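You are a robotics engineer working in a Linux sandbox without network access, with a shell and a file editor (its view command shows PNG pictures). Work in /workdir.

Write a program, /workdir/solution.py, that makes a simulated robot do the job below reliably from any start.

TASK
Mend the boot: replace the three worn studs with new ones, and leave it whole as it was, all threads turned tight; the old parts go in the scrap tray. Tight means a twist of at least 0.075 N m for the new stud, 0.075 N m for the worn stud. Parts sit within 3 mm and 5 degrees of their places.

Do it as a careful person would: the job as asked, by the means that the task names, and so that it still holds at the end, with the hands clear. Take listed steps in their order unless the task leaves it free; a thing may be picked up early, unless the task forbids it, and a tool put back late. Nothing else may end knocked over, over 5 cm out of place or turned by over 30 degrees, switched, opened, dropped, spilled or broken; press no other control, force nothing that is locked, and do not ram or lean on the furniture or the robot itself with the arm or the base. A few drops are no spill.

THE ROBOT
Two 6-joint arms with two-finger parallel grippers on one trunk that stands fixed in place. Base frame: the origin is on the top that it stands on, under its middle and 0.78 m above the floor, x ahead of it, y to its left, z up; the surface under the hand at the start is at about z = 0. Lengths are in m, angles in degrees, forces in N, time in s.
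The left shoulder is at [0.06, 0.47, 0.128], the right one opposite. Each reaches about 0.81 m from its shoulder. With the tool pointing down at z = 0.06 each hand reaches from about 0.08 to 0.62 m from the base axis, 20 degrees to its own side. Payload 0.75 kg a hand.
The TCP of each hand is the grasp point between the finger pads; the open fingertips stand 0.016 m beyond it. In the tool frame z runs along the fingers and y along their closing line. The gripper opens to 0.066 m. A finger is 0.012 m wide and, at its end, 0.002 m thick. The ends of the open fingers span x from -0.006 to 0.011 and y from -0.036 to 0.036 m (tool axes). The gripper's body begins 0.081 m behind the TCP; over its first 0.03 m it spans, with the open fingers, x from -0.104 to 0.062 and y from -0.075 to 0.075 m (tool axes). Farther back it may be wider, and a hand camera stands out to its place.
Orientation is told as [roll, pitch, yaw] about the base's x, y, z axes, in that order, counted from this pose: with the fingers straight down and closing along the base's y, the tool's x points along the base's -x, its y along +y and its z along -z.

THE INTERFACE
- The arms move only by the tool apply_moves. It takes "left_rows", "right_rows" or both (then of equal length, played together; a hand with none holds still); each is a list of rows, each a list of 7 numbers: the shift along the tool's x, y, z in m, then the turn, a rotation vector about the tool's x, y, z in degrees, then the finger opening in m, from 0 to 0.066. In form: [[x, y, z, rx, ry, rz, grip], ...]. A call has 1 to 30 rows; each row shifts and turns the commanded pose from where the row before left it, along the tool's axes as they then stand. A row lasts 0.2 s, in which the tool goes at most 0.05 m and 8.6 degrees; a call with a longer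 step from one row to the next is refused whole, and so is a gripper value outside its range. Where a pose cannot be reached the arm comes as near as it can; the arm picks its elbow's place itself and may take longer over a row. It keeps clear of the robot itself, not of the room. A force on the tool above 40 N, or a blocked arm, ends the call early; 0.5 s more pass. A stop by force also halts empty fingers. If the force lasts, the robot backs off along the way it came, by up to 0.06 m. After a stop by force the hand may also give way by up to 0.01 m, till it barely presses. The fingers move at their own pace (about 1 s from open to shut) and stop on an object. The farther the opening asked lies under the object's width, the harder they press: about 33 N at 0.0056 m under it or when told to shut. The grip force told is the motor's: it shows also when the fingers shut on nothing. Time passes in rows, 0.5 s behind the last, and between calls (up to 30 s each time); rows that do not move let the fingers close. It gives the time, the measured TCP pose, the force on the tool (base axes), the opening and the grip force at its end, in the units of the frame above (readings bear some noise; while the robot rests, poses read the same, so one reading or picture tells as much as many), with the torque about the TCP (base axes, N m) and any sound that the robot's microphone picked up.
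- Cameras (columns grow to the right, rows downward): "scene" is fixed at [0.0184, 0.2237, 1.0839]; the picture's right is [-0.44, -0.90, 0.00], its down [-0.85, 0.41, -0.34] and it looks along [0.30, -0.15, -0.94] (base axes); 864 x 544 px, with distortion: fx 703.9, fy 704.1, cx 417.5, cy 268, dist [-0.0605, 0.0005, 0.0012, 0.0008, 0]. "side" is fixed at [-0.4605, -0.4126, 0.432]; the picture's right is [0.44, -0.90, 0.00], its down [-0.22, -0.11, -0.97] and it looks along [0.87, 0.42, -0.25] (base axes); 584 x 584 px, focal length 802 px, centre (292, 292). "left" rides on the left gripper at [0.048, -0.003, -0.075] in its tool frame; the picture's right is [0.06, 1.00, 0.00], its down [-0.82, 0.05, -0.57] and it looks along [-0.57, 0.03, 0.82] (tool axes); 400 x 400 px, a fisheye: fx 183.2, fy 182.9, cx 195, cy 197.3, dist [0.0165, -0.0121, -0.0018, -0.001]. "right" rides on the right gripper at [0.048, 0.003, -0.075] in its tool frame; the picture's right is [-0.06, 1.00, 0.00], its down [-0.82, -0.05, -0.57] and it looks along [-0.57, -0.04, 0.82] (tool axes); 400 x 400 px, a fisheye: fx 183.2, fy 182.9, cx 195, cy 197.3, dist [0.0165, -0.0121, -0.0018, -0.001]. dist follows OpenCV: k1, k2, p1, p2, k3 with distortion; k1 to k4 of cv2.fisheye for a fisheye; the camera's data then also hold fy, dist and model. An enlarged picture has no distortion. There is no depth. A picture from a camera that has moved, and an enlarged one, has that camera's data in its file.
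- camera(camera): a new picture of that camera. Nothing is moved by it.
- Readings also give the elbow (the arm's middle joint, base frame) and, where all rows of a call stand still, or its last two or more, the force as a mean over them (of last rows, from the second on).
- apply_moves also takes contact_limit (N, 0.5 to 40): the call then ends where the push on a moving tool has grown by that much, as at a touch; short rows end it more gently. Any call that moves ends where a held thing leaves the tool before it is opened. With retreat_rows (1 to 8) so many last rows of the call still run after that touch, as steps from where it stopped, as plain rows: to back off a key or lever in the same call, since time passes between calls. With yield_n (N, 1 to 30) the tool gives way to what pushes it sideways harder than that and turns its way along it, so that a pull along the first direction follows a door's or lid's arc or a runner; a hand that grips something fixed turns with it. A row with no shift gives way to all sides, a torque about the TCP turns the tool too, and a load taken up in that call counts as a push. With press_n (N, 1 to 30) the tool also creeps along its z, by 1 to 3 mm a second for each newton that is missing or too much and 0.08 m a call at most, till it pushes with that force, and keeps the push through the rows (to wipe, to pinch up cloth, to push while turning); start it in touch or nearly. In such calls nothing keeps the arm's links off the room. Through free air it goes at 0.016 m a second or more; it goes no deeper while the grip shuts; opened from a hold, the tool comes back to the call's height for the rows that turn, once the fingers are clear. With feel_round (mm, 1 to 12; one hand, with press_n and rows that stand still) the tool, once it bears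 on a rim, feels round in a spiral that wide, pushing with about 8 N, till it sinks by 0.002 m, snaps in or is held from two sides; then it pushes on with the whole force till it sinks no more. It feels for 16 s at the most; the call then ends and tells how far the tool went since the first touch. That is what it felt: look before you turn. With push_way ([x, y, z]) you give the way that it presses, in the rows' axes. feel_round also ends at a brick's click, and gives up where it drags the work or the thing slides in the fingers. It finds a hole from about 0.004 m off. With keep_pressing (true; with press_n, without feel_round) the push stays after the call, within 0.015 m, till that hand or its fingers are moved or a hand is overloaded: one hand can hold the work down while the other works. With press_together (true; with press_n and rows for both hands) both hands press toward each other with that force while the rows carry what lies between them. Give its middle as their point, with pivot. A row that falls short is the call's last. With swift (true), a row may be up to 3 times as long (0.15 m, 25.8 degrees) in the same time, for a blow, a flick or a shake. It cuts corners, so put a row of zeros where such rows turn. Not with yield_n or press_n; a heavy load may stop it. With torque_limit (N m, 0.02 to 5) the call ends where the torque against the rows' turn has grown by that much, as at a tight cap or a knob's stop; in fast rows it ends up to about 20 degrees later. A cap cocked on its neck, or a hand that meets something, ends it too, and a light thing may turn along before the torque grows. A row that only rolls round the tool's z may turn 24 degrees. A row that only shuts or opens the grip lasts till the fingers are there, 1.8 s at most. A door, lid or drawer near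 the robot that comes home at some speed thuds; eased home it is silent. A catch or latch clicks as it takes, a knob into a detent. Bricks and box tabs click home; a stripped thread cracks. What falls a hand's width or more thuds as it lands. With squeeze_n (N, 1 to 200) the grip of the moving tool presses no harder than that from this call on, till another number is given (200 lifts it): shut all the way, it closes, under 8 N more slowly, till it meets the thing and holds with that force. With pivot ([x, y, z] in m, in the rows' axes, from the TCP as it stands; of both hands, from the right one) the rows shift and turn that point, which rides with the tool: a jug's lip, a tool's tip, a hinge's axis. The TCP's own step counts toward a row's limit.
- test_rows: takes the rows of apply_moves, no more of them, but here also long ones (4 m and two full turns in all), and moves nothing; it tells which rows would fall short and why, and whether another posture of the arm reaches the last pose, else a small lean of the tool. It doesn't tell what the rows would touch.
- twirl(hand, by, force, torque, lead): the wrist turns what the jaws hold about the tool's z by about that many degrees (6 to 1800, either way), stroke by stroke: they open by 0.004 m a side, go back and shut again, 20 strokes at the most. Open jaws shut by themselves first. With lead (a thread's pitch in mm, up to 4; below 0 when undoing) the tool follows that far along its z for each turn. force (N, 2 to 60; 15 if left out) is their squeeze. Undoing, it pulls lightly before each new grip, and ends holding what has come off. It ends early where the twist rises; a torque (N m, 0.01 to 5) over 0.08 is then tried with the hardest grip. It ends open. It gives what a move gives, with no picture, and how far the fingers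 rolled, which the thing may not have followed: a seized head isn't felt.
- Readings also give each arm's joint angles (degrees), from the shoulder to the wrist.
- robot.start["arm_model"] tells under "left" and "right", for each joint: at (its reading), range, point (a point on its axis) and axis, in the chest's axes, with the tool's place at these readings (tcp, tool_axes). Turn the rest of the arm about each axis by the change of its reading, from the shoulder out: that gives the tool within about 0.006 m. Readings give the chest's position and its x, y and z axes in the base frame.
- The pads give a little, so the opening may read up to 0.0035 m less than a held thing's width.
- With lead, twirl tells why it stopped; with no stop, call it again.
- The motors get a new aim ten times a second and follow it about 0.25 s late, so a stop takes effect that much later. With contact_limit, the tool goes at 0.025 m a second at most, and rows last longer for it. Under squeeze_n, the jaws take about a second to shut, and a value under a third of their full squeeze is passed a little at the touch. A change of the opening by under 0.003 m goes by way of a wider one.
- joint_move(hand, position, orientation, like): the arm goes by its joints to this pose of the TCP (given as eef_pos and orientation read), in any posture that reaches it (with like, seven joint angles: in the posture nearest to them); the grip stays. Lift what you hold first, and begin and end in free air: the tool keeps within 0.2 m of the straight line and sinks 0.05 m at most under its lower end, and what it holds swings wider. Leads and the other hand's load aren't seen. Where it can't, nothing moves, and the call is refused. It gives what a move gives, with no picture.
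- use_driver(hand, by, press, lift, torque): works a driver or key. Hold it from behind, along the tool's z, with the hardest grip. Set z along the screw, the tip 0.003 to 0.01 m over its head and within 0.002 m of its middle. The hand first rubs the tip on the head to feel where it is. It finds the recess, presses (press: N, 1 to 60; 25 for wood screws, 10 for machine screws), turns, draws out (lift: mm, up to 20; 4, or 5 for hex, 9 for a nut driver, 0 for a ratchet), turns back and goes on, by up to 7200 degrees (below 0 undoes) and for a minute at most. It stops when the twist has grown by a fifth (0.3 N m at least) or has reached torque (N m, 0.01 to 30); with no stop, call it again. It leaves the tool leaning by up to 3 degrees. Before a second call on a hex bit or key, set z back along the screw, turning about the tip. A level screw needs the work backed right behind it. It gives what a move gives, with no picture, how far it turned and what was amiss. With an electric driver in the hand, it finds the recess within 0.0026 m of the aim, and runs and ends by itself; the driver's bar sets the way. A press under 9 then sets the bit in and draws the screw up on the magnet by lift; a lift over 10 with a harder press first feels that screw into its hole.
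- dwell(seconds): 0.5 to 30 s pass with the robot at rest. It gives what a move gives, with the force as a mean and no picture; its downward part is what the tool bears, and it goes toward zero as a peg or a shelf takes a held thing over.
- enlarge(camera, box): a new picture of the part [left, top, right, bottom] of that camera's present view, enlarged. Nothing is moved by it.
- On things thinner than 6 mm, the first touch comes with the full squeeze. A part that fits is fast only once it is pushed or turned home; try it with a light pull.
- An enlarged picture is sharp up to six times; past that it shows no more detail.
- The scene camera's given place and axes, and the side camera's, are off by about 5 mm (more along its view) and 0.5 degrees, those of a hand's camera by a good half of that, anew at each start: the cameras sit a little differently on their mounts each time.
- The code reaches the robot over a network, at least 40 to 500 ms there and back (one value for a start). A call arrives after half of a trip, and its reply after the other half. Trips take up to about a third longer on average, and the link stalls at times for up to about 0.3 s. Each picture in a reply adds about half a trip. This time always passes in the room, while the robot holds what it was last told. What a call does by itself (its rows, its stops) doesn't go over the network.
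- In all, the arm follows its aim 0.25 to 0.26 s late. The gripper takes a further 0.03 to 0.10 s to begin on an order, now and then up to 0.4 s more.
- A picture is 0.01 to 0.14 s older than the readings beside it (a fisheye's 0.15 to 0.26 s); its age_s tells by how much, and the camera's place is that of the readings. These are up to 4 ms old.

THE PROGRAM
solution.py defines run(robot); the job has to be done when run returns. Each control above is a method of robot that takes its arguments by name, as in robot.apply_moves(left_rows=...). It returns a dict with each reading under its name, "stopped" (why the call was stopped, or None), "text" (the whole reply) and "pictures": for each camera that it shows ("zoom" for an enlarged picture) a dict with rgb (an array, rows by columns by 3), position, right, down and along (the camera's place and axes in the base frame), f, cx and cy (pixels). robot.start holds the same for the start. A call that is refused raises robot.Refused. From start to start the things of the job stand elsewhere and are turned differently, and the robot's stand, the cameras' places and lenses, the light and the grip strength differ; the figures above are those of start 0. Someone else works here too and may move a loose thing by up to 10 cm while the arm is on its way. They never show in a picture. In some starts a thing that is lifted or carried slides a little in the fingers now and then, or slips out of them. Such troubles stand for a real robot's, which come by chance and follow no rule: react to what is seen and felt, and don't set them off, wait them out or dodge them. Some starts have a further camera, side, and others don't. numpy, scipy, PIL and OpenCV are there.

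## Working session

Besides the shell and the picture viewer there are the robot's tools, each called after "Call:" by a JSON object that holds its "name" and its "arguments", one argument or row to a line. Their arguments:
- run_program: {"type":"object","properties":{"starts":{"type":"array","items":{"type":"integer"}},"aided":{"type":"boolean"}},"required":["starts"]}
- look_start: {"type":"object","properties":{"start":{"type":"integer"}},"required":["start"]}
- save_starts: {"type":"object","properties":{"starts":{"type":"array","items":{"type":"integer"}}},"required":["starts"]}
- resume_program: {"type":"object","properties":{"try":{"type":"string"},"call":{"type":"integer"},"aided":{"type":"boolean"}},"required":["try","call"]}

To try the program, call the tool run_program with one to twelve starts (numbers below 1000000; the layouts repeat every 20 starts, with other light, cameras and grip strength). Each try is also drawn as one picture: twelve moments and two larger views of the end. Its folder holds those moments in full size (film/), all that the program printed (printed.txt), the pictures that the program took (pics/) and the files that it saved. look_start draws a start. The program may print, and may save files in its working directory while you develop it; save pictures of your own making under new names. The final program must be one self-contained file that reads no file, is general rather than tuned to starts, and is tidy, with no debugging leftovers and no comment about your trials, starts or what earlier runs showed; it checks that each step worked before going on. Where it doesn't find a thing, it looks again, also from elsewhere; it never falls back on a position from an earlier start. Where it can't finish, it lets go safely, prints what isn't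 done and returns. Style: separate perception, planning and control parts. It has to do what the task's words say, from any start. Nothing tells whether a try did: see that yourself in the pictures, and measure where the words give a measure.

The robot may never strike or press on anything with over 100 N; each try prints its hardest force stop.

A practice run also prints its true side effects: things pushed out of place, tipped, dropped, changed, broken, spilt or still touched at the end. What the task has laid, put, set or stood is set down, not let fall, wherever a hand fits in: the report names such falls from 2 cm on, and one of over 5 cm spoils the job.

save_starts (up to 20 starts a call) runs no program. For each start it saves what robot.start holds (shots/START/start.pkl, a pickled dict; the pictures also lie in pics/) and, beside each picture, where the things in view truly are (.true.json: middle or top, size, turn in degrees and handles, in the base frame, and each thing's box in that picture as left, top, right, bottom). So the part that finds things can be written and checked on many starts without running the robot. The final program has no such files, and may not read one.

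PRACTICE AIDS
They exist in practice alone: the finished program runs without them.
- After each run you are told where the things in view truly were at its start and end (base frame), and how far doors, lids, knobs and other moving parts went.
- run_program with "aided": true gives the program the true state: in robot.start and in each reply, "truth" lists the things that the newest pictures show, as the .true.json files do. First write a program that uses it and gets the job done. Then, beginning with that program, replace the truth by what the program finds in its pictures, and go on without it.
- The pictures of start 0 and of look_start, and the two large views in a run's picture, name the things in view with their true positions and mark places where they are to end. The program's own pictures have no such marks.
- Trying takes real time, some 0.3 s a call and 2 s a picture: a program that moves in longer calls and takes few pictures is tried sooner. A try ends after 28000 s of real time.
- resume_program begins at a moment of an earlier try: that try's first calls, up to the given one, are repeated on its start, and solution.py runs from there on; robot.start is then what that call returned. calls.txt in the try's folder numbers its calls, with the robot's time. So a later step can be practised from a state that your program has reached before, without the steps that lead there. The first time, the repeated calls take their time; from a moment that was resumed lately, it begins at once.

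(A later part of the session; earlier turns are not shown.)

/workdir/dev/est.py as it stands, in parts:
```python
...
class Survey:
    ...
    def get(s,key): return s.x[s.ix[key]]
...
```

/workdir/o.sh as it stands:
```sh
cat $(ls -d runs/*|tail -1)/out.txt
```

```bash
cd /workdir && cat dev/base.py dev/vis.py dev/look.py
```

```text
import numpy as np, pickle, time
from scipy.spatial.transform import Rotation as Rot
R0=np.diag([-1.,1.,-1.])
def R_of(o): return Rot.from_euler('xyz',o,degrees=True).as_matrix()@R0
def rpy_of(R): return Rot.from_matrix(R@R0.T).as_euler('xyz',degrees=True)
def rv(v): return Rot.from_rotvec(np.radians(v)).as_matrix()
def logR(R): return np.degrees(Rot.from_matrix(R).as_rotvec())
np.set_printoptions(precision=4,suppress=True,linewidth=160)
LOG=[]
class Arm:
    def __init__(s,robot,side):
        s.robot=robot; s.side=side; s.r=robot.start; s.grip=robot.start[side+'_grip_width']
        s.grip=min(s.grip,0.066)
        s.cp,s.cR=s.pose()
    def pose(s): return np.array(s.r[s.side+'_eef_pos']),R_of(s.r[s.side+'_orientation'])
    def show(s,tag=''):
        r=s.r;h=s.side
        say(tag,'t',r['t'],'p',r[h+'_eef_pos'],'o',r[h+'_orientation'],'F',r[h+'_contact_force'],'T',r[h+'_ft_torque'],'g',r[h+'_grip_width'],r[h+'_gripper_force'],'q',r[h+'_joint angles'],'| cmd',s.cp,np.round(rpy_of(s.cR),1),'stop',r['stopped'])
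    def rows_to(s,p,R,grip,step=0.02,ang=6):
        n=int(max(1,np.ceil(np.linalg.norm(p-s.cp)/step),np.ceil(np.linalg.norm(logR(s.cR.T@R))/ang)))
        w=logR(s.cR.T@R)/n; d=(p-s.cp)/n; Rk=s.cR; rows=[]
        for i in range(n):
            rows.append([*map(float,Rk.T@d),*map(float,w),float(grip)]); Rk=Rk@rv(w)
        return rows
    def move(s,p,R=None,grip=None,step=0.02,ang=6,hold=0,**kw):
        if grip is not None: s.grip=grip
        if R is None: R=s.cR
        p=np.array(p,float)
        rows=s.rows_to(p,R,s.grip,step,ang)+[[0,0,0,0,0,0,s.grip]]*hold
        for i in range(0,len(rows),30):
            s.r=s.robot.apply_moves(**{s.side+'_rows':rows[i:i+30]},**kw)
        s.cp,s.cR=p,R
        return s.r
    def pic(s,box=None,tag='',cam=None):
        cam=cam or s.side
        r=s.robot.camera(camera=cam) if box is None else s.robot.enlarge(camera=cam,box=[int(b) for b in box])
        pic=r['pictures']['zoom' if box is not None else cam]
        LOG.append(dict(tag=tag,cam=cam,pic=pic,box=box,r={k:v for k,v in s.r.items() if k not in('pictures',)},truth=r.get('truth'),side=s.side))
        return pic
def studs(r):
    return [(t['name'][:4],t['centre'],t['yaw'],t['tilt']) for t in r.get('truth',[]) if 'stud' in t['name']]
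def dump(name='log.pkl'): pickle.dump(LOG,open(name,'wb'))
import cv2
from scipy.optimize import least_squares
from scipy.ndimage import map_coordinates
MM=1e-3
def cam_axes(pic):
    M=np.column_stack([pic['right'],pic['down'],pic['along']]).astype(float)
    u,_,vt=np.linalg.svd(M); return u@vt
def to_pixels(pic,d):
    d=np.asarray(d,float); fx=pic['f']; fy=pic.get('fy',fx); k=pic.get('dist')
    if pic.get('model')=='fisheye':
        r=np.hypot(d[...,0],d[...,1])+1e-12; t=np.arctan2(r,d[...,2]); t2=t*t
        s=t*(1+t2*(k[0]+t2*(k[1]+t2*(k[2]+t2*k[3]))))/r
        x,y=d[...,0]*s,d[...,1]*s
    else:
        z=np.maximum(d[...,2],1e-6); x,y=d[...,0]/z,d[...,1]/z
        if k is not None:
            r2=x*x+y*y; s=1+r2*(k[0]+r2*(k[1]+r2*k[4]))
            x,y=x*s+2*k[2]*x*y+k[3]*(r2+2*x*x),y*s+k[2]*(r2+2*y*y)+2*k[3]*x*y
    return np.stack([fx*x+pic['cx']+PIX0,fy*y+pic['cy']+PIX0],-1)
PIX0=-0.5
def to_rays(pic,px):
    px=np.asarray(px,float)
    q=np.stack([(px[...,0]-PIX0-pic['cx'])/pic['f'],(px[...,1]-PIX0-pic['cy'])/pic.get('fy',pic['f'])],-1)
    k=pic.get('dist')
    if pic.get('model')=='fisheye':
        r=np.linalg.norm(q,axis=-1)+1e-12; t=r.copy()
        for _ in range(8):
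            t2=t*t; t=r/(1+t2*(k[0]+t2*(k[1]+t2*(k[2]+t2*k[3]))))
        return np.concatenate([q*(np.sin(t)/r)[...,None],np.cos(t)[...,None]],-1)
    d=np.concatenate([q,np.ones_like(q[...,:1])],-1)
    if k is not None:
        for _ in range(8):
            d[...,:2]+=(px-to_pixels(pic,d))/pic['f']
    return d/np.linalg.norm(d,axis=-1,keepdims=True)
def unit(v): return v/np.linalg.norm(v,axis=-1,keepdims=True)
# geometry in mm, origin on the axis at the seat
HEX_R,HEX_H=9.6,9.6
CAP={'new':(7.8,5.3,7.8),'worn':(7.75,6.8,2.0)}
def ring(r,z,n,a0=0):
    a=a0+np.arange(n)*2*np.pi/n
    return np.stack([r*np.cos(a),r*np.sin(a),np.full(n,float(z))],1),np.stack([-np.sin(a),np.cos(a),0*a],1)
def seg(a,b,n):
    t=(np.arange(n)+.5)[:,None]/n
    return a+(b-a)*t,np.tile(unit(b-a),(n,1))
def frustum(r0,z0,r1,z1,n,a0):
    a=a0+(np.arange(n)+.5)*2*np.pi/n; c=np.cos(np.pi/n); k=(r0-r1)*c/(z1-z0)
    A=np.vstack([np.stack([np.cos(a),np.sin(a),np.full(n,k)],1),[[0,0,1],[0,0,-1]]])
    return A,np.r_[np.full(n,r0*c+k*z0),z1,-z0]
def cone_sides(r0,z0,r1,z1,eye,n):
    k=(r0-r1)/(z1-z0); c=(r0-k*(eye[2]-z0))/max(np.hypot(*eye[:2]),1e-9)
    if abs(c)>=.97: return []
    out=[]
    for a in np.arctan2(eye[1],eye[0])+np.arccos(c)*np.array([1,-1]):
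        e=np.array([np.cos(a),np.sin(a),0])
        out.append(seg(r0*e+[0,0,z0],r1*e+[0,0,z1],n))
    return out
def contour(kind,yaw,eye,boss=True):
    parts=[];bodies=[];lab=[]
    def add(p,l): parts.append(p); lab.extend([l]*len(p[0]))
    r0,r1,h=CAP[kind]
    top,_=ring(HEX_R,HEX_H,6,np.radians(yaw))
    for i in range(6):
        add(seg(top[i],top[(i+1)%6],8),0)
        add(seg(top[i],top[i]-[0,0,HEX_H],6),1)
        add(seg(top[i]-[0,0,HEX_H],top[(i+1)%6]-[0,0,HEX_H],6),5)
    add(ring(r1,HEX_H+h,32),2)
    for s in cone_sides(r0,HEX_H,r1,HEX_H+h,eye,max(2,int(h))): add(s,3)
    bodies=[frustum(HEX_R-.1,0,HEX_R-.1,HEX_H-.05,6,np.radians(yaw)),frustum(r0-.1,HEX_H-.1,r1-.1,HEX_H+h-.05,24,0)]
    if boss: add(ring(9.85,0,40),4)
    P=np.vstack([p for p,_ in parts]);T=np.vstack([t for _,t in parts]); vis=np.ones(len(P),bool)
    D=unit(eye-P)
    for A,b in bodies:
        den=D@A.T; t=(b-P@A.T)/np.where(abs(den)<1e-9,1e-9,den)
        lo=np.where(den<0,t,0).max(1).clip(0); hi=np.where(den>=0,t,1e9).min(1)
        vis&=lo>=hi
    return P[vis],T[vis],np.array(lab)[vis]
class Patch:
    def __init__(s,pic,C,Rc,P,half,scale):
        s.C=C; s.D=np.linalg.norm(P-C); z=(P-C)/s.D; x=unit(np.cross(Rc[:,1],z))
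        s.V=np.column_stack([x,np.cross(z,x),z]); s.f=scale*s.D/MM; s.h=int(half*scale); s.scale=scale
        g=np.arange(-s.h,s.h+1)/s.f; X,Y=np.meshgrid(g,g)
        px=to_pixels(pic,np.stack([X,Y,np.ones_like(X)],-1)@(Rc.T@s.V).T).astype(np.float32)
        s.img=cv2.remap(pic['rgb'],px[...,0],px[...,1],cv2.INTER_CUBIC,borderMode=cv2.BORDER_REPLICATE)
        H,W=pic['rgb'].shape[:2]
        s.valid=(px[...,0]>1)&(px[...,0]<W-2)&(px[...,1]>1)&(px[...,1]<H-2)
        s.native=np.linalg.norm(px[s.h,s.h+1]-px[s.h,s.h])*scale
        im=cv2.GaussianBlur(np.sqrt(s.img.astype(np.float32)+8),(0,0),max(.8,.5*scale/s.native))
        s.gx=cv2.Sobel(im,-1,1,0)/8*s.valid[...,None]; s.gy=cv2.Sobel(im,-1,0,1)/8*s.valid[...,None]
        s.J=np.stack([(s.gx*s.gx).sum(2),(s.gx*s.gy).sum(2),(s.gy*s.gy).sum(2)],-1)
        s.soft=np.percentile(np.sqrt(s.J[...,0]+s.J[...,2])[s.valid],75)+1e-3 if s.valid.any() else 1
    def px(s,P):
        d=(P-s.C)@s.V; return s.f*d[...,:2]/d[...,2:]+s.h
    def ray(s,uv): return s.V@unit(np.r_[(uv-s.h)/s.f,1])
    def strength(s,J,n):
        a=J[...,0]*n[...,0]**2+2*J[...,1]*n[...,0]*n[...,1]+J[...,2]*n[...,1]**2
        tot=J[...,0]+J[...,2]
        return (2*a-tot)/(np.sqrt(tot)+1e-6)/(np.sqrt(tot)+s.soft)
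    def outline(s,P0,kind,yaw,boss):
        P,T,lab=contour(kind,yaw,(s.C-P0)/MM,boss)
        u=s.px(P0+P*MM); t=s.px(P0+(P+.1*T)*MM)-u
        ok=np.linalg.norm(t,axis=1)>.025*s.scale
        t=unit(t[ok]); return u[ok],np.stack([-t[:,1],t[:,0]],1),lab[ok]
    def maps(s):
        if not hasattr(s,'E'):
            a=np.arange(12)*np.pi/12
            s.E=[s.strength(s.J,np.array([np.cos(x),np.sin(x)])).astype(np.float32) for x in a]
        return s.E
    def search(s,u,n,w):
        E=s.maps(); k=np.round(np.arctan2(n[:,1],n[:,0])/np.pi*12).astype(int)%12; acc=np.zeros((2*w+1,2*w+1),np.float32)
        for (x,y),kk in zip(np.round(u).astype(int),k):
            if min(x,y)>=w and max(x,y)+w<=2*s.h: acc+=E[kk][y-w:y+w+1,x-w:x+w+1]
        return acc/len(u)
    def sample(s,u,n):
        J=np.stack([map_coordinates(s.J[...,i],[u[...,1],u[...,0]],order=1) for i in range(3)],-1)
        return s.strength(J,n),J
    def edges(s,u,n,reach):
        o=np.linspace(-reach,reach,int(4*reach)*2+1)
        e,J=s.sample(u[:,None]+o[None,:,None]*n[:,None],n[:,None])
        m=np.sqrt(J[...,0]+J[...,2])*np.clip(e,0,1)
        pk=(m[:,1:-1]>m[:,:-2])&(m[:,1:-1]>=m[:,2:])
        sc=np.where(pk,e[:,1:-1]*np.exp(-.5*(o[1:-1]/reach)**2),0); i=sc.argmax(1)+1; r=np.arange(len(u))
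        a,b,c=m[r,i-1],m[r,i],m[r,i+1]
        return o[i]+(o[1]-o[0])*np.clip(.5*(a-c)/np.minimum(a-2*b+c,-1e-9),-1,1),sc.max(1).clip(0)
def locate(pic,C,Rc,P0,kind,yaws,window,boss=True,dbg=None):
    ref=P0+[0,0,(HEX_H+CAP[kind][2]/2)*MM]
    d=Rc.T@(ref-C); e=unit(np.cross(d,[0,1,0]))*MM
    native=np.linalg.norm(to_pixels(pic,d+e)-to_pixels(pic,d))
    scale=float(np.clip(native*1.5,2.5,6))
    pa=Patch(pic,C,Rc,ref,22+window,scale); w=int(window*scale); best=(-9,)
    for yaw in yaws:
        u,n,_=pa.outline(P0,kind,yaw,boss); acc=pa.search(u,n,w); iy,ix=np.unravel_index(acc.argmax(),acc.shape)
        if acc[iy,ix]>best[0]: best=(acc[iy,ix],yaw,np.array([ix-w,iy-w],float))
    _,yaw,sh=best; size=0.
    for it in range(5):
        Pn=C+pa.ray(pa.h+sh)*pa.D/(1+size)+(P0-ref)
        u,n,lab=pa.outline(Pn,kind,yaw,boss)
        off,wt=pa.edges(u,n,max(.9,.9/native)*scale if it<2 else max(.6,.7/native)*scale)
        P,T,_=contour(kind,yaw,(C-Pn)/MM,boss)
        t=pa.px(Pn+(P+.1*T)*MM)-pa.px(Pn+P*MM); P=P[np.linalg.norm(t,axis=1)>.025*scale]
        du=(pa.px(Pn+(P@rv([0,0,1]).T)*MM)-u)
        A=np.column_stack([n,((u-pa.h-sh)*n).sum(1),(du*n).sum(1)]); x=np.zeros(4); s0=max(.2,.25/native)*scale
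        for _ in range(4):
            W=wt/(1+((off-A@x)/s0)**2)
            x=np.linalg.solve(A.T@(A*W[:,None])+np.diag([.01,.01,(s0/.01)**2,(s0/8)**2]),A.T@(W*off)-[0,0,(s0/.01)**2*size,0])
        sh=sh+x[:2]; size+=x[2]; yaw+=x[3]
    e,_=pa.sample(u,n)
    if dbg is not None:
        k=400/pa.img.shape[0]; im=cv2.resize(pa.img,None,fx=k,fy=k,interpolation=cv2.INTER_CUBIC)
        for q in u: cv2.circle(im,tuple(np.round(((q+.5)*k-.5)*16).astype(int)),14,(0,255,0),-1,cv2.LINE_AA,4)
        cv2.putText(im,'%s %.2f y%.0f s%.3f'%(kind,e.mean(),yaw,size),(2,16),0,.55,(255,255,0)); dbg.append(cv2.resize(im,(400,400)))
    return dict(ray=Rc.T@pa.ray(pa.h+sh),ref=ref-P0,score=float(e.mean()),yaw=yaw,size=size,native=native,off=off,wt=wt,lab=lab,n=n,u=u-pa.h-sh,scale=scale)
def sheet(dbg,name,cols=6,sz=300):
    from PIL import Image
    W=Image.new('RGB',(cols*sz,((len(dbg)+cols-1)//cols)*sz))
    for i,im in enumerate(dbg): W.paste(Image.fromarray(im).resize((sz,sz),Image.LANCZOS),((i%cols)*sz,(i//cols)*sz))
    W.save(name)
def pnp(C,Rc,pts,rays,sig,sC=.02,sR=5):
    def f(x):
        R=rv(x[3:])@Rc; d=unit((pts-(C+x[:3]*MM))@R)
        return np.r_[((d-rays)/sig[:,None]).ravel(),x[:3]*MM/sC,x[3:]/sR]
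    s=least_squares(f,np.zeros(6),loss='soft_l1'); x=s.x
    return C+x[:3]*MM,rv(x[3:])@Rc,np.linalg.norm(s.fun[:-6].reshape(-1,3),axis=1)
def skew(v): return np.array([[0,-v[2],v[1]],[v[2],0,-v[0]],[-v[1],v[0],0]])
def in_view(pic,C,Rc,P,m=8):
    d=Rc.T@(P-C); u=to_pixels(pic,d); H,W=pic['rgb'].shape[:2]
    return d[2]>.3*np.linalg.norm(d) and m<u[0]<W-m and m<u[1]<H-m
def coarse(pic,C,Rc,W,sC=.008,sR=4):
    cands=[]
    for i,w in enumerate(W):
        if w['kind'] not in CAP: continue
        P0=w['p']; ref=P0+[0,0,(HEX_H+CAP[w['kind']][2]/2)*MM]
        if not in_view(pic,C,Rc,ref,0): continue
        win=2.5*np.hypot(sC,np.linalg.norm(ref-C)*np.radians(sR))/MM
        pa=Patch(pic,C,Rc,ref,18+win,1.5); n_=int(win*1.5)
        u,n,_=pa.outline(P0,w['kind'],w['yaw'],w['boss']); acc=pa.search(u,n,n_)
        pk=(acc>=cv2.dilate(acc,np.ones((13,13))))&(acc>.15); ys,xs=np.nonzero(pk)
        for j in np.argsort(-acc[ys,xs])[:5]:
            z=pa.V[:,2]; r=pa.ray(pa.h+np.array([xs[j]-n_,ys[j]-n_],float))
            B=pa.V[:,:2].T
            cands.append((i,acc[ys[j],xs[j]],B@r,np.hstack([-B/pa.D*sC,B@skew(z)*np.radians(sR)]),.0015/pa.D,ref,Rc.T@r))
    ids=np.array([c[0] for c in cands]); sc=np.array([c[1] for c in cands]); Y=np.array([c[2] for c in cands]); Jm=np.array([c[3] for c in cands]); sg=np.array([c[4] for c in cands])
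    def solve(sel):
        A=(Jm[sel]/sg[sel,None,None]).reshape(-1,6); return np.linalg.solve(A.T@A+np.eye(6),A.T@(Y[sel]/sg[sel,None]).ravel())
    def inl(x,tol):
        e=np.linalg.norm(Y-Jm@x,axis=1)/sg; v=sc*np.exp(-.5*(e/tol)**2)
        sel=[np.flatnonzero(ids==i)[v[ids==i].argmax()] for i in set(ids)]
        return [s for s in sel if e[s]<2*tol],v[sel].sum()
    best=(-1,None)
    for a in range(len(cands)):
        for b in range(a):
            if ids[a]==ids[b]: continue
            sel,_=inl(solve([a,b]),2.5)
            if len(sel)<3: continue
            x=solve(sel); sel,v=inl(x,1.5); v-=.02*x@x
            if v>best[0]: best=(v,sel)
    sel=best[1]
    C,Rc,res=pnp(C,Rc,np.array([cands[s][5] for s in sel]),np.array([cands[s][6] for s in sel]),sg[sel],sC,sR)
    return C,Rc,best[0]
def world_from_truth(r):
    W=[]
    for t in r['truth']:
        if 'stud' in t['name']:
            k=t['name'].split()[0]; hi=t['centre'][2]>.1
            W.append(dict(kind=k,p=np.array([*t['centre'][:2],.141 if hi else .026]),yaw=30.,boss=hi))
    return sorted(W,key=lambda w:(not w['boss'],w['p'][1],w['p'][0]))
def zoom_box(pic,C,Rc,P,half=.022):
    d=Rc.T@(P-C); u=to_pixels(pic,d); h=max(33,pic['f']*half/np.linalg.norm(d)); H,Wd=pic['rgb'].shape[:2]
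    u=np.clip(u,h,[Wd-h,H-h]); return [u[0]-h,u[1]-h,u[0]+h,u[1]+h]
def look(a,W,nz=0,wide=True,tag='',target=None):
    pic=a.pic(tag=tag); a.full=pic; C0,R0_=pic['position'],cam_axes(pic)
    dC,dR=getattr(a,'corr',(np.zeros(3),np.eye(3)))
    C,Rc=C0+dC,dR@R0_
    if wide: C,Rc,v=coarse(pic,C,Rc,W,*((.008,4) if not hasattr(a,'corr') else (.005,1.5)))
    obs={i:locate(pic,C,Rc,w['p'],w['kind'],[w['yaw']],3,w['boss']) for i,w in enumerate(W) if w['kind'] in CAP and in_view(pic,C,Rc,w['p'])}
    obs={i:o for i,o in obs.items() if o['score']>.25}
    for o in obs.values(): o['sig']=.5/183
    def fit():
        return pnp(C,Rc,np.array([W[i]['p']+o['ref'] for i,o in obs.items()]),np.array([o['ray'] for o in obs.values()]),np.array([o['sig'] for o in obs.values()]))
    C,Rc,res=fit(); LOG[-1]['pose']=(C,Rc); LOG[-1]['W']=[dict(w) for w in W]
    chosen=[target] if target in obs else []
    while len(chosen)<min(nz,len(obs)):
        chosen.append(max([i for i in obs if i not in chosen],key=lambda i:obs[i]['score']*min([np.linalg.norm(obs[i]['ray']-obs[j]['ray']) for j in chosen]+[1])))
    for i in chosen[:nz]:
        w=W[i]; z=a.pic(zoom_box(pic,C,Rc,w['p']+[0,0,.008]),tag='z'); LOG[-1]['id']=i; LOG[-1]['pose']=(C,Rc); LOG[-1]['W']=[dict(w) for w in W]
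        o=locate(z,C,Rc,w['p'],w['kind'],[w['yaw']],3,w['boss']); o['sig']=.08/183
        if o['score']>.25: obs[i]=o
    C,Rc,res=fit()
    a.corr=(C-C0,Rc@R0_.T); a.cam=(C,Rc); a.obs=obs
    say('  look',tag,'dC',np.round((C-C0)*1e3,1),'dR',np.round(logR(Rc@R0_.T),2),'n',len(obs),'res',np.round(res,1))
    return C,Rc
OUT=[]
def say(*a): OUT.append(' '.join(str(x) for x in a)); open('out.txt','w').write('\n'.join(OUT)+'\n')
```

```bash
cd /workdir && cat dev/kin.py dev/est.py dev/e6.py
```

```text
J6=[0,1,3,4,5,6]
def chain(m,q,base=np.array([0,0,.128])):
    """axes & points at q, tool pose"""
    R=np.eye(3); t=np.zeros(3); pts=[];axs=[]
    for j in J6:
        p=R@np.array(m['point'][j])+t; a=R@unit(np.array(m['axis'][j],float)); pts.append(p+base); axs.append(a)
        D=rv(a*(q[j]-m['at'][j])); R=D@R; t=D@(t-p)+p
    A=np.array(m['tool_axes']).T; u,_,vt=np.linalg.svd(A)
    return np.array(pts),np.array(axs),R@np.array(m['tcp'])+t+base,R@u@vt
def warp(pts,axs,d):
    R=np.eye(3); t=np.zeros(3)
    for p,a,x in zip(pts,axs,d):
        D=rv(a*x); t=R@(p-D@p)+t; R=R@D
    return R,t
def cross(a,b):
    return np.stack([a[...,1]*b[...,2]-a[...,2]*b[...,1],a[...,2]*b[...,0]-a[...,0]*b[...,2],a[...,0]*b[...,1]-a[...,1]*b[...,0]],-1)
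def rot(axis,deg):
    K=skew(axis); a=np.radians(deg); return np.eye(3)+np.sin(a)*K+(1-np.cos(a))*K@K
class Chain:
    def __init__(s,start,side):
        m=start['arm_model'][side]; base=np.array(start['chest position'])
        s.q0=np.array(m['at'])[J6]; s.lim=np.array(m['range'])[J6]
        s.pts=np.array(m['point'])[J6]+base; s.axs=unit(np.array(m['axis'],float)[J6]); s.tcp=np.array(m['tcp'])+base
        u,_,vt=np.linalg.svd(np.array(m['tool_axes']).T); s.R=u@vt
    def fk(s,q):
        R=np.eye(3); t=np.zeros(3); P=[];A=[]
        for p0,a0,d in zip(s.pts,s.axs,q-s.q0):
            p=R@p0+t; a=R@a0; P.append(p);A.append(a); D=rot(a,d); R=D@R; t=D@(t-p)+p
        return R@s.tcp+t,R@s.R,np.array(P),np.array(A)
    def ik(s,p,R,q):
        q=np.array(q,float)
        for _ in range(40):
            pk,Rk,P,A=s.fk(q); e=np.r_[p-pk,.2*np.radians(logR(R@Rk.T))]
            if np.linalg.norm(e)<2e-6: break
            J=np.vstack([cross(A,pk-P).T,.2*A.T]); d=np.degrees(np.linalg.solve(J.T@J+1e-6*np.eye(6),J.T@e))
            q=q+d*min(1,15/abs(d).max()); q[2]=max(q[2],13)
        return q,np.linalg.norm(e)
    def loads(s,P,A):
        com=[(P[1]+P[2])/2,(P[2]+P[4])/2,P[5]]
        return np.array([sum(7.5*cross(A[j],c-P[j])[2]*0+7.5*A[j]@cross(c-P[j],np.array([0,0,-1.])) for c in com[k:]) for j,k in enumerate([0,0,1,2,2,2])])
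class Survey:
    def __init__(s,start):
        s.x=np.zeros(0); s.x0=np.zeros(0); s.sg=np.zeros(0); s.ix={}; s.looks=[]; s.direct=[]; s.chain={}; s.mount={}
        for h in ('left','right'):
            s.chain[h]=Chain(start,h); pic=start['pictures'][h]; R=R_of(start[h+'_orientation'])
            s.mount[h]=(R.T@(pic['position']-start[h+'_eef_pos']),R.T@cam_axes(pic))
            s.add((h,'bias'),np.zeros(6),[1,1.5,1.5,2.5,2.5,3.5]); s.add((h,'flex'),np.zeros(6),[.01,.25,.3,.6,.6,.01])
            s.add((h,'mount'),np.zeros(6),[.003]*3+[.35]*3)
    def add(s,key,x0,sg):
        n=len(s.x); s.ix[key]=np.arange(n,n+len(x0)); s.x=np.r_[s.x,x0]; s.x0=np.r_[s.x0,x0]; s.sg=np.r_[s.sg,sg]
    def get(s,key): return s.x[s.ix[key]]
    def point(s,w): return np.r_[s.get(('xy',w['id'])),s.get(('z',w['level']))]
    def warp(s,h,q):
        _,_,P,A=s.chain[h].fk(q); tau=s.chain[h].loads(P,A); d=s.get((h,'bias'))+s.get((h,'flex'))*tau
        R=np.eye(3); t=np.zeros(3)
        for p,a,x in zip(P,A,d):
            D=rot(a,x); t=R@(p-D@p)+t; R=R@D
        return R,t,P@R.T*0+P,A,tau
    def tool(s,h,r):
        D,t,*_=s.warp(h,np.array(r[h+'_joint angles'])[J6]); return D@r[h+'_eef_pos']+t,D@R_of(r[h+'_orientation'])
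    def new_look(s,h,r):
        l=dict(h=h,q=np.array(r[h+'_joint angles'])[J6],p=np.array(r[h+'_eef_pos']),R=R_of(r[h+'_orientation']),obs={},key=('look',len(s.looks)))
        s.add(l['key'],np.zeros(6),[.0002]*3+[.1]*3); s.looks.append(l); return l
    def camera(s,l):
        J=np.zeros((6,len(s.x))); e=s.get(l['key']); k=np.pi/180; h=l['h']
        J[:,s.ix[l['key']]]=np.diag([1,1,1,k,k,k])
        if h=='scene': return l['p']+e[:3],rv(e[3:])@l['R'],J
        D,t,P,A,tau=s.warp(h,l['q']); m=s.get((h,'mount')); R=D@l['R']
        C=D@l['p']+t+R@(s.mount[h][0]+m[:3])+e[:3]; Rc=rv(e[3:])@R@rv(m[3:])@s.mount[h][1]
        C0=l['p']+l['R']@(s.mount[h][0]+m[:3])
        G=np.vstack([cross(A,C0-P).T,A.T])*k
        J[:,s.ix[h,'bias']]=G; J[:,s.ix[h,'flex']]=G*tau
        J[:3,s.ix[h,'mount'][:3]]=R; J[3:,s.ix[h,'mount'][3:]]=R*k
        return C,Rc,J
    def bearing(s,cam,w,ref,B=None):
        C,Rc,J=cam; v=s.point(w)+ref-C; D=np.linalg.norm(v); z=v/D
        G=np.hstack([-B/D,B@skew(z)])@J
        G[:,np.r_[s.ix['xy',w['id']],s.ix['z',w['level']]]]+=B/D
        return B@z,G
    def solve(s,its=3):
        for _ in range(its):
            rows=[np.diag(1/s.sg)]; rhs=[(s.x0-s.x)/s.sg]
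            for key,val,W in s.direct:
                G=np.zeros((len(W),len(s.x))); G[:,s.ix[key]]=W; rows.append(G); rhs.append(W@(val-s.get(key)))
            n0=sum(map(len,rhs)); seen=[]
            for l in s.looks:
                if not l['obs']: continue
                cam=s.camera(l)
                for o in l['obs'].values():
                    d=cam[1]@o['ray']; a=unit(cross(d,cam[1][:,1])); B=np.array([a,cross(d,a)])
                    y,G=s.bearing(cam,o['w'],o['ref'],B); rows.append(G/o['sig']); rhs.append(-y/o['sig']); seen.append(o)
            A=np.vstack(rows)*s.sg; b=np.concatenate(rhs); w=np.ones(len(b))
            for k in range(5):
                H=(A*w[:,None]).T@A; dx=np.linalg.solve(H,A.T@(w*b)); e=np.linalg.norm((b-A@dx)[n0:].reshape(-1,2),axis=1)
                w[n0:]=np.repeat(1/(1+(e/2.5)**2),2)
            s.x=s.x+dx*s.sg
        for o,ee in zip(seen,e): o['res']=ee
        s.cov=np.linalg.inv(H)*np.outer(s.sg,s.sg)
def blank(side):
    return
class Hand(Arm):
    """relative moves to true poses"""
    def __init__(s,robot,side,S):
        Arm.__init__(s,robot,side); s.S=S; s.ch=S.chain[side]; s.seen=False
    def q(s): return np.array(s.r[s.side+'_joint angles'])[J6]
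    def true(s): return s.S.tool(s.side,s.r)
    def to_read(s,p,R):
        q=s.q()
        for _ in range(3):
            D,t,*_=s.S.warp(s.side,q); pr,Rr=D.T@(p-t),D.T@R; q,e=s.ch.ik(pr,Rr,q)
        return pr,Rr,q,e
    def rel(s,d,w=np.zeros(3),grip=None,step=.02,ang=7,hold=0,**kw):
        s.cp,s.cR=s.pose(); return s.move(s.cp+d,rv(w)@s.cR,grip,step,ang,hold,**kw)
    def goto(s,p,R,grip=None,n=1,tol=.0007,**kw):
        for i in range(n):
            pr,Rr,q,e=s.to_read(np.array(p),R); p0,R0_=s.pose()
            if i and np.linalg.norm(pr-p0)<tol: break
            s.rel(pr-p0,logR(Rr@R0_.T),grip,**kw)
        pt,Rt=s.true(); say('goto',i+1,'err',np.round((pt-p)*1e3,1),np.round(logR(Rt@R.T),1),'ik',round(e*1e3,1),'q',s.q())
    def st(s,tag=''):
        r=s.r;h=s.side; pt,Rt=s.true()
        say(tag,'t',r['t'],'true',np.round(pt*1e3,1),np.round(rpy_of(Rt),1),'F',r[h+'_contact_force'],'T',r[h+'_ft_torque'],'g',r[h+'_grip_width'],r[h+'_gripper_force'],'stop',r['stopped'])
def survey_look(a,W,nz=0,target=None):
    S=a.S; a.rel(np.zeros(3),hold=1); l=S.new_look(a.side,a.r); pic=a.pic(tag='full'); a.full=pic
    for w in W: w['p']=S.point(w)
    C,Rc,_=S.camera(l)
    if not a.seen: C,Rc,v=coarse(pic,C,Rc,W)
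    def take(pc,w,sig,win):
        o=locate(pc,C,Rc,S.point(w),w['kind'],[w['yaw']],win,w['boss'])
        if o['score']>(.27 if pc is pic else .45): l['obs'][w['id']]=dict(w=w,ray=o['ray'],ref=o['ref'],sig=sig,score=o['score'])
    for w in W:
        if w['kind'] in CAP and in_view(pic,C,Rc,w['p']): take(pic,w,.4/183,4)
    S.solve(); C,Rc,_=S.camera(l); obs=l['obs']; a.seen=True
    chosen=[target] if target in obs else []
    while len(chosen)<min(nz,len(obs)):
        chosen.append(max([i for i in obs if i not in chosen],key=lambda i:obs[i]['score']*min([np.linalg.norm(obs[i]['ray']-obs[j]['ray']) for j in chosen]+[1])))
    for i in chosen[:nz]:
        z=a.pic(zoom_box(pic,C,Rc,W[i]['p']+[0,0,.008]),tag='z'); take(z,W[i],.0006,3)
    S.solve(); C,Rc,_=S.camera(l); a.cam=(C,Rc); h=a.side
    say('  look',{i:round(float(o['res']),1) for i,o in obs.items()},'resid',np.round(S.get(l['key'])*[1e3,1e3,1e3,1,1,1],2),'mount',np.round(S.get((h,'mount'))*[1e3,1e3,1e3,1,1,1],1),'sd',np.round(np.sqrt(np.diag(S.cov))[S.ix[h,'mount'][:3]]*1e3,1))
def truth_survey(start):
    S=Survey(start); W=world_from_truth(start)
    S.add(('z','boot'),[.141],[.0002]); S.add(('z','rack'),[.026],[.0003])
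    for i,w in enumerate(W): w['id']=i; w['level']='boot' if w['boss'] else 'rack'; S.add(('xy',i),w['p'][:2],[.0002]*2)
    return S,W
def near(r,p,rad=.03):
    return [(t['name'][:4],t['centre'],t['yaw'],t['tilt']) for t in r.get('truth',[]) if 'stud' in t['name'] and np.linalg.norm(np.array(t['centre'][:2])-p[:2])<rad]
def extra(r): return ' | '.join(l for l in r['text'].split('\n') if not l.startswith(('left_','right_','chest','t:','right joints','left joints')))
def save_state(S,W,name='state.pkl'): pickle.dump(({k:v for k,v in S.__dict__.items() if k!='chain'},W),open(name,'wb'))
def load_state(name,start):
    d,W=pickle.load(open(name,'rb')); S=Survey.__new__(Survey); S.__dict__.update(d)
    s0=pickle.load(open('/workdir/shots/%d/start.pkl'%start,'rb')); S.chain={h:Chain(s0,h) for h in ('left','right')}
    return S,W
def roll(a,deg,dz=0,grip=None,rate=20,hold=0,**kw):
    if grip is not None: a.grip=grip
    n=int(max(1,np.ceil(abs(deg)/rate)))
    a.r=a.robot.apply_moves(**{a.side+'_rows':[[0,0,dz/n,0,0,deg/n,a.grip]]*n+[[0,0,0,0,0,0,a.grip]]*hold},**kw); return a.r
def grip(a,g,**kw):
    a.grip=g; a.r=a.robot.apply_moves(**{a.side+'_rows':[[0,0,0,0,0,0,g]]},**kw); return a.r
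def side_pic(a,P,half=33):
    pic=a.S.__dict__.get('sidepic')
    if pic is None:
        s0=pickle.load(open('/workdir/shots/%d/start.pkl'%START,'rb')); pic=s0['pictures']['side']
    u=to_pixels(pic,cam_axes(pic).T@(P-pic['position'])); half=max(half,49)
    a.pic([u[0]-half,u[1]-half,u[0]+half,u[1]+half],cam='side'); return near({'truth':LOG[-1]['truth']},P)
def finger_edges(s,w):
    y=s*w/2/MM
    segs=[seg(np.array(a),np.array(b),14) for a,b in [((8.43,y,16.5),(-1.16,y,16.6)),((-1.16,y,16.6),(-8.28,y+s*2.03,-3.5)),((8.43,y+s*2.7,16.5),(12.07,y+s*10.8,-1.5))]]
    return np.vstack([p for p,_ in segs])*MM,np.vstack([t for _,t in segs])
def finger_cal(a,dbg=None):
    S=a.S;h=a.side;w=a.r[h+'_grip_width']; m=S.get((h,'mount')); C=S.mount[h][0]+m[:3]; Rc=rv(m[3:])@S.mount[h][1]
    rows=[];rhs=[]
    for s in (-1,1):
        P,T=finger_edges(s,w); ref=P.mean(0)
        pic=a.pic(zoom_box(a.full,C,Rc,ref,.024),tag='fing')
        pa=Patch(pic,C,Rc,ref,34,4); u=pa.px(P); t=unit(pa.px(P+T*1e-4)-u); n=np.stack([-t[:,1],t[:,0]],1)
        acc=pa.search(u,n,44); iy,ix=np.unravel_index(acc.argmax(),acc.shape); sh=np.array([ix-44.,iy-44.])
        for it in range(3):
            Cn=C-(pa.ray(pa.h+sh)-pa.V[:,2])*pa.D; u=pa.px(P+C-Cn)
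            off,wt=pa.edges(u,n,3.); wt=wt/(1+off**2); sh=sh+np.linalg.lstsq(n*wt[:,None],off*wt,rcond=None)[0]
        B=pa.V[:,:2].T; G=np.hstack([-B/pa.D,B@skew(pa.V[:,2])*np.pi/180]); sig=.00012/pa.D
        rows.append(G/sig); rhs.append((B@pa.ray(pa.h+sh)+G@m)/sig); say('finger',round(acc.max(),2),sh/4)
    G=np.vstack(rows); y=np.concatenate(rhs); val=np.linalg.lstsq(G,y,rcond=None)[0]
    t=np.linalg.lstsq(G[:,:3],y-G[:,3:]@m[3:],rcond=None)[0]; say('finger-only mount',t*1e3,'was',m[:3]*1e3)
    S.direct.append(((h,'mount'),val,G)); S.solve()
def Rtool(yaw,lean=np.zeros(3)): return rv(lean)@R_of([0,0,yaw])
def yaw_of(R): return np.degrees(np.arctan2(-R[0,1],R[1,1]))
def roll_to(a,q6,grip_=None,**kw):
    sgn=1 if a.side=='right' else -1
    return roll(a,sgn*(q6-a.q()[5]),grip=grip_,**kw)
def tip_pos(a):
    p,R=a.true(); return p+R[:,2]*.012
def go_tip(a,P,R,grip=None,**kw): a.goto(np.array(P)-R[:,2]*.012,R,grip,**kw)
START=0
def run(robot):
    S,W=truth_survey(robot.start)
    a=Hand(robot,'right',S); P=W[0]['p']
    a.goto(P+[0,0,.08],R_of([0,0,30]),.066); survey_look(a,W,3,0); finger_cal(a)
    a.goto(P+[0,0,.045],R_of([0,0,-90]),.04); survey_look(a,W,2,0)
    go_tip(a,P+[0,0,.025],R_of([0,0,-90]),.028,n=3)
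    go_tip(a,P+[0,0,.0085],R_of([0,0,-90]),.028,n=6,step=.005); a.st('down'); say(side_pic(a,P))
    for k in range(11):
        grip(a,0,squeeze_n=20); g=a.r['right_grip_width']
        roll(a,-240,-.00067); a.st('undo %d %.4f'%(k,g)); say(near(a.r,P))
        if k>=7:
            z0=a.pose()[0][2]; roll(a,0,-.007,hold=2); a.st('pull'); say(a.r['right_mean force'],near(a.r,P))
            if a.pose()[0][2]-z0>.003: break
            roll(a,0,.007)
        grip(a,.027); roll(a,240)
    a.rel(np.array([0,0,.04]),step=.01); W[0]['kind']='socket'
    a.goto([.26,-.19,.21],R_of([0,0,170])); a.goto([.26,-.19,.048],R_of([0,0,170]),n=2); a.st('tray'); grip(a,.03); say(near(a.r,np.array([.26,-.19])))
    a.goto([.25,-.19,.19],R_of([0,0,150]),.04); Q=W[6]['p']
    a.goto(Q+[0,0,.16],R_of([0,0,150])); a.goto(Q+[0,0,.06],R_of([0,0,150])); survey_look(a,W,2,6)
    go_tip(a,Q+[0,0,.028],R_of([0,0,150]),.028,n=3)
    go_tip(a,Q+[0,0,.008],R_of([0,0,150]),.028,n=6,step=.005); a.st('down'); say(side_pic(a,Q+[0,0,.06],100))
    grip(a,0,squeeze_n=20); a.st('shut'); say(near(a.r,Q)); a.pic([150,130,240,220],tag='held')
    p,R=a.true(); S.inhand=R.T@(Q-p); say('inhand',S.inhand)
    a.rel(np.array([0,0,.02]),step=.004); a.st('lift'); say(near(a.r,Q)); W[6]['kind']='gone'; a.pic([150,130,240,220],tag='held'); say(side_pic(a,Q+[0,0,.02]))
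    a.goto(Q+[0,0,.18],R_of([0,0,150]))
    a.goto(P+[0,0,.06],R_of([0,0,170])); survey_look(a,W,2); a.pic([150,130,240,220],tag='held'); say(near(a.r,P))
    save_state(S,W); dump()
```

```bash
cd /workdir && sh o.sh | cut -c1-260 | tail -40; ls runs/009_start0 runs/009_start0/pics | head -60; cat shots/0/pics/000_scene.true.json | python3 -c "
import json,sys
d=json.load(sys.stdin)
for t in (d if isinstance(d,list) else d.get('things',d)): print(t)
" | cut -c1-400
```

```text
undo 4 0.0158 t 54.1 true [ 351.4 -150.5  163. ] [  0.1  -0.1 149.7] F [1.0, 0.5, 1.6] T [0.13, -0.02, -0.03] g 0.0158 19.0 stop None
[('worn', [0.352, -0.151, 0.148], -90.0, 0)]
undo 5 0.0156 t 62.5 true [ 351.7 -150.9  164. ] [  0.1   0.  149.8] F [0.1, -0.5, 0.7] T [0.11, -0.08, 0.02] g 0.0156 17.6 stop None
[('worn', [0.352, -0.151, 0.149], 150.0, 0)]
undo 6 0.0157 t 71.2 true [ 351.3 -150.3  164.7] [  0.2   0.  149.7] F [-2.2, -0.9, -0.1] T [0.16, 0.01, -0.04] g 0.0157 17.7 stop None
[('worn', [0.352, -0.151, 0.149], 30.0, 0)]
undo 7 0.0159 t 79.7 true [ 351.8 -150.5  165.9] [  0.2   0.  149.6] F [-1.3, -0.9, -2.3] T [0.16, -0.11, 0.01] g 0.0156 17.2 stop None
[('worn', [0.352, -0.151, 0.15], -91.0, 0)]
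pull t 80.9 true [ 351.8 -150.3  166.1] [  0.6   0.  149.8] F [0.7, -0.1, -15.4] T [0.21, -0.19, 0.01] g 0.0158 17.9 stop None
[0.66, 0.32, -15.66] [('worn', [0.352, -0.151, 0.15], -90.0, 0)]
undo 8 0.0156 t 90.1 true [ 352.8 -151.2  166.3] [  0.4   0.1 149.7] F [2.7, 1.5, -0.2] T [-0.12, -0.03, -0.03] g 0.0156 19.3 stop None
[('worn', [0.352, -0.151, 0.151], 149.0, 0)]
pull t 91.3 true [ 352.8 -151.1  166.7] [  0.8   0.  149.9] F [1.2, 0.0, -13.9] T [0.15, -0.3, 0.01] g 0.0156 19.3 stop None
[0.79, -1.05, -14.25] [('worn', [0.352, -0.151, 0.151], 150.0, 0)]
undo 9 0.0157 t 100.6 true [ 352.8 -151.5  165.4] [  0.7  -0.1 149.7] F [0.6, -1.0, -4.0] T [0.17, -0.14, 0.02] g 0.0157 17.3 stop None
[('worn', [0.351, -0.151, 0.152], 29.0, 1)]
pull t 101.8 true [ 351.2 -151.3  170.4] [  1.1  -0.1 150. ] F [-2.1, -1.9, -3.0] T [0.11, -0.14, 0.0] g 0.0157 18.1 stop None
[-1.74, -2.32, -3.14] [('worn', [0.35, -0.151, 0.156], 29.0, 1)]
goto 1 err [1.2 0.  5.1] [ 0.8 -0.5 -0.4] ik 0.0 q [  56.2   -2.    94.8   -5.8   87.4 -114.9]
goto 2 err [-1.7  1.3  0.3] [ 0.2 -0.   0.3] ik 0.0 q [  56.7    8.5  115.9   -5.7   56.7 -115.1]
tray t 108.3 true [ 258.3 -188.7   48.3] [ -0.2   0.  170.3] F [-0.3, 0.7, 1.7] T [-0.16, 0.02, 0.03] g 0.0157 17.6 stop None
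[('worn', [0.257, -0.187, 0.026], 50.0, 0)]
goto 1 err [ 0.  -2.3 -8.9] [-1.1  1.1 -0.1] ik 0.0 q [ 57.4  -1.4 100.6  -5.5  83.4 -94.2]
goto 1 err [2.4 0.4 8.8] [ 0.8 -0.7  0.1] ik 0.0 q [ 69.1  32.7  49.8  -6.1  98.1 -82.6]
goto 1 err [0.1 0.7 6.2] [ 0.3 -0.4 -0.1] ik 0.0 q [ 69.4  33.8  67.6  -6.1  79.7 -82. ]
  look {6: 0.8} resid [-0.3  -0.14  0.06 -0.07  0.18  0.05] mount [-1.9 -2.1 -0.  -0.1  0.1  0.2] sd [0.3 0.3 0.2]
goto 3 err [ 0.1  0.1 -2.8] [-0.1  0.2  0.1] ik 0.0 q [ 69.1  35.7  70.4  -5.6  75.6 -82.8]
goto 6 err [0.3 0.6 1.1] [ 0.2  0.  -0.2] ik 0.0 q [ 69.   36.7  72.   -5.5  72.8 -82.6]
down t 126.0 true [255.3  -3.5  47.1] [ -0.1  -0.1 149.8] F [-1.0, 0.7, 14.3] T [-0.46, 0.11, -0.07] g 0.0289 3.3 stop None
[('new ', [0.255, -0.004, 0.032], 180.0, 0)]
shut t 127.4 true [255.2  -3.5  47. ] [ -0.1  -0.2 149.8] F [-2.3, -1.3, 11.9] T [-0.32, 0.11, -0.06] g 0.0178 18.7 stop None
[('new ', [0.255, -0.005, 0.032], 180.0, 0)]
inhand [0.0001 0.0006 0.0211]
lift t 129.4 true [254.7  -3.7  52.4] [  0.5  -0.1 150.2] F [0.6, 1.1, -4.7] T [0.29, -0.12, 0.02] g 0.0178 17.9 stop None
[('new ', [0.254, -0.005, 0.038], -180.0, 1)]
[('new ', [0.254, -0.005, 0.038], -180.0, 1)]
goto 1 err [ 3.3 -2.   1.1] [-0.3  0.1 -0.4] ik 0.0 q [ 68.7  34.3  45.2  -5.8 102.5 -82.7]
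goto 1 err [ 0.9  2.1 -2.6] [-0.4  0.6 -0.2] ik 0.0 q [  49.3   16.8   73.9   -5.4   91.1 -122.2]
  look {1: 0.1, 2: 0.9, 3: 1.1, 4: 0.3, 5: 0.5} resid [ 0.13 -0.08  0.12  0.06 -0.07 -0.05] mount [-1.8 -1.8 -0.1  0.1  0.1  0.2] sd [0.2 0.2 0.2]
[('new ', [0.356, -0.151, 0.187], -175.0, 0)]
runs/009_start0:
calls.txt
film
film.png
log.pkl
out.txt
pics
printed.txt
solution.py
state.pkl

runs/009_start0/pics:
000_left.json
000_left.png
000_right.json
000_right.png
000_scene.json
000_scene.png
000_side.json
000_side.png
003_right.json
003_right.png
004_zoom.json
004_zoom.png
005_zoom.json
005_zoom.png
006_zoom.json
006_zoom.png
007_zoom.json
007_zoom.png
008_zoom.json
008_zoom.png
013_right.json
013_right.png
014_zoom.json
014_zoom.png
015_zoom.json
015_zoom.png
022_zoom.json
022_zoom.png
091_right.json
091_right.png
092_zoom.json
092_zoom.png
103_zoom.json
103_zoom.png
105_zoom.json
105_zoom.png
108_zoom.json
108_zoom.png
109_zoom.json
109_zoom.png
113_right.json
113_right.png
114_zoom.json
114_zoom.png
115_zoom.json
115_zoom.png
117_zoom.json
117_zoom.png
{'name': 'new stud', 'centre': [0.405, 0.035, 0.148], 'size': [0.019, 0.017, 0.026], 'yaw': 180.0, 'tilt': 0, 'foot_top_z': [0.135, 0.16], 'box': [410, 207, 422, 222]}
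{'name': 'new stud', 'centre': [0.255, 0.09, 0.032], 'size': [0.019, 0.017, 0.026], 'yaw': 180.0, 'tilt': 0, 'foot_top_z': [0.02, 0.045], 'box': [419, 334, 431, 348]}
{'name': 'new stud', 'centre': [0.255, 0.043, 0.032], 'size': [0.019, 0.017, 0.026], 'yaw': 180.0, 'tilt': 0, 'foot_top_z': [0.02, 0.045], 'box': [448, 321, 459, 335]}
{'name': 'new stud', 'centre': [0.35, -0.091, 0.148], 'size': [0.019, 0.017, 0.026], 'yaw': 180.0, 'tilt': 0, 'foot_top_z': [0.135, 0.16], 'box': [504, 205, 517, 219]}
{'name': 'new stud', 'centre': [0.412, -0.151, 0.148], 'size': [0.019, 0.017, 0.026], 'yaw': 180.0, 'tilt': 0, 'foot_top_z': [0.135, 0.16], 'box': [520, 154, 532, 169]}
{'name': 'new stud', 'centre': [0.255, -0.004, 0.032], 'size': [0.019, 0.017, 0.026], 'yaw': 180.0, 'tilt': 0, 'foot_top_z': [0.02, 0.045], 'box': [474, 308, 486, 322]}
{'name': 'worn stud', 'centre': [0.36, 0.035, 0.145], 'size': [0.019, 0.017, 0.02], 'yaw': 180.0, 'tilt': 0, 'foot_top_z': [0.135, 0.155], 'box': [424, 233, 436, 248]}
{'name': 'worn stud', 'centre': [0.414, -0.091, 0.145], 'size': [0.019, 0.017, 0.02], 'yaw': 180.0, 'tilt': 0, 'foot_top_z': [0.135, 0.155], 'box': [484, 169, 496, 183]}
{'name': 'worn stud', 'centre': [0.352, -0.151, 0.145], 'size': [0.019, 0.017, 0.02], 'yaw': 180.0, 'tilt': 0, 'foot_top_z': [0.135, 0.155], 'box': [539, 187, 552, 201]}
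{'name': 'scrap tray', 'top': [0.268, -0.19, 0.016], 'size': [0.079, 0.114], 'yaw': 180.0}
{'name': 'black football boot', 'centre': [0.383, -0.071, 0.078], 'size': [0.119, 0.309, 0.126], 'yaw': 180.0, 'tilt': 0, 'foot_top_z': [0.016, 0.141], 'box': [391, 154, 576, 275]}
{'name': 'scrap tray', 'centre': [0.268, -0.19, 0.023], 'size': [0.085, 0.12, 0.022], 'yaw': 180.0, 'tilt': 0, 'foot_top_z': [0.012, 0.034], 'box': [535, 224, 623, 298]}
{'name': 'iron last', 'centre': [0.33, -0.07, 0.051], 'size': [0.22, 0.4, 0.101], 'yaw': 180.0, 'tilt': 0, 'foot_top_z': [0.0, 0.101], 'box': [354, 162, 633, 375]}
{'name': 'microfibre cloth', 'centre': [0.37, 0.57, 0.006], 'corners': [[0.505, 0.451, 0.004], [0.49, 0.7, 0.004], [0.236, 0.681, 0.005], [0.247, 0.441, 0.003]], 'top_z': 0.027, 'box': [60, 301, 216, 510]}
{'name': 'sponge', 'centre': [0.29, 0.3, 0.016], 'corners': [[0.339, 0.322, 0.003], [0.251, 0.337, 0.003], [0.241, 0.278, 0.017], [0.329, 0.263, 0.029]], 'top_z': 0.032, 'box': [263, 345, 318, 417]}
{'name': 'nail brush', 'centre': [0.45, 0.3, 0.017], 'size': [0.095, 0.036, 0.034], 'yaw': 10.0, 'tilt': 0, 'foot_top_z': [0.0, 0.034], 'box': [229, 261, 274, 317]}
```

View /workdir/start0/pics/000_scene.png

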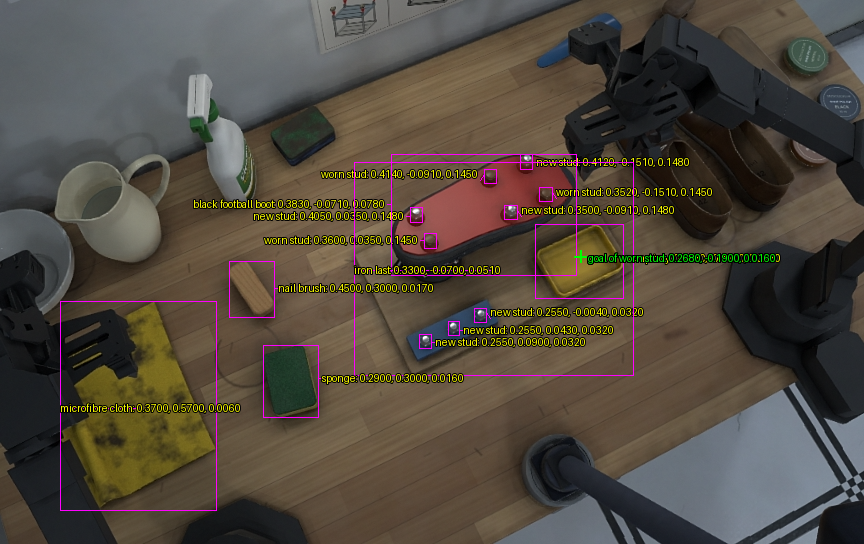

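View /workdir/start0/pics/000_side.png

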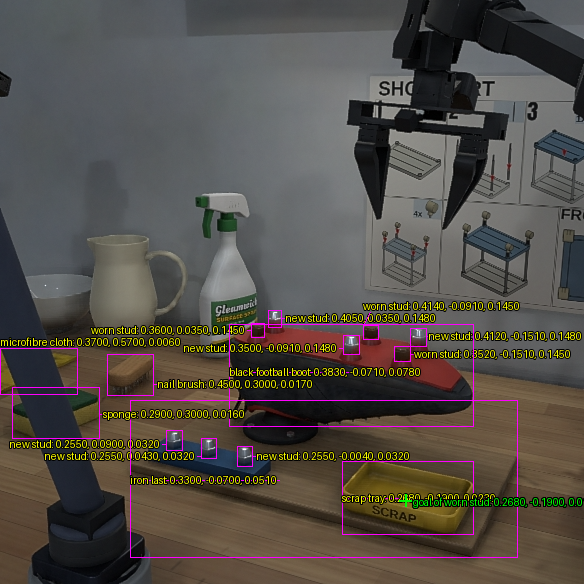

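```bash
cd /workdir && cat tools/mont.py; tail -32 runs/009_start0/calls.txt | cut -c1-150; python3 tools/mont.py /tmp/m.png 3 500 runs/009_start0/pics/{091_right,092_zoom,103_zoom,105_zoom,109_zoom,113_right}.png
```

```text
import sys
from PIL import Image, ImageDraw
# usage: mont.py out cols size files...
out=sys.argv[1]; cols=int(sys.argv[2]); sz=int(sys.argv[3]); fs=sys.argv[4:]
rows=(len(fs)+cols-1)//cols
W=Image.new('RGB',(cols*sz,rows*sz))
for i,f in enumerate(fs):
    im=Image.open(f).convert('RGB'); s=sz/max(im.size)
    im=im.resize((int(im.size[0]*s),int(im.size[1]*s)),Image.LANCZOS)
    ImageDraw.Draw(im).text((2,2),f.split('/')[-1][:-4],fill=(255,255,0))
    W.paste(im,((i%cols)*sz,(i//cols)*sz))
W.save(out)
64 105.1 s apply_moves
65 107.5 s apply_moves
66 108.3 s apply_moves
67 109.4 s apply_moves
68 111.6 s apply_moves
69 114.2 s apply_moves
70 116.1 s apply_moves
71 117.1 s apply_moves
72 117.2 s camera
73 117.5 s enlarge
74 118.7 s apply_moves
75 119.5 s apply_moves
76 120.4 s apply_moves
77 121.8 s apply_moves
78 122.7 s apply_moves
79 123.5 s apply_moves
80 124.3 s apply_moves
81 125.2 s apply_moves
82 126.0 s apply_moves
83 126.1 s enlarge
84 127.4 s apply_moves
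85 127.5 s enlarge
86 129.4 s apply_moves
87 129.5 s enlarge
88 129.7 s enlarge
89 132.1 s apply_moves
90 134.5 s apply_moves
91 135.5 s apply_moves
92 135.6 s camera
93 136.2 s enlarge
94 136.5 s enlarge
95 136.7 s enlarge
```

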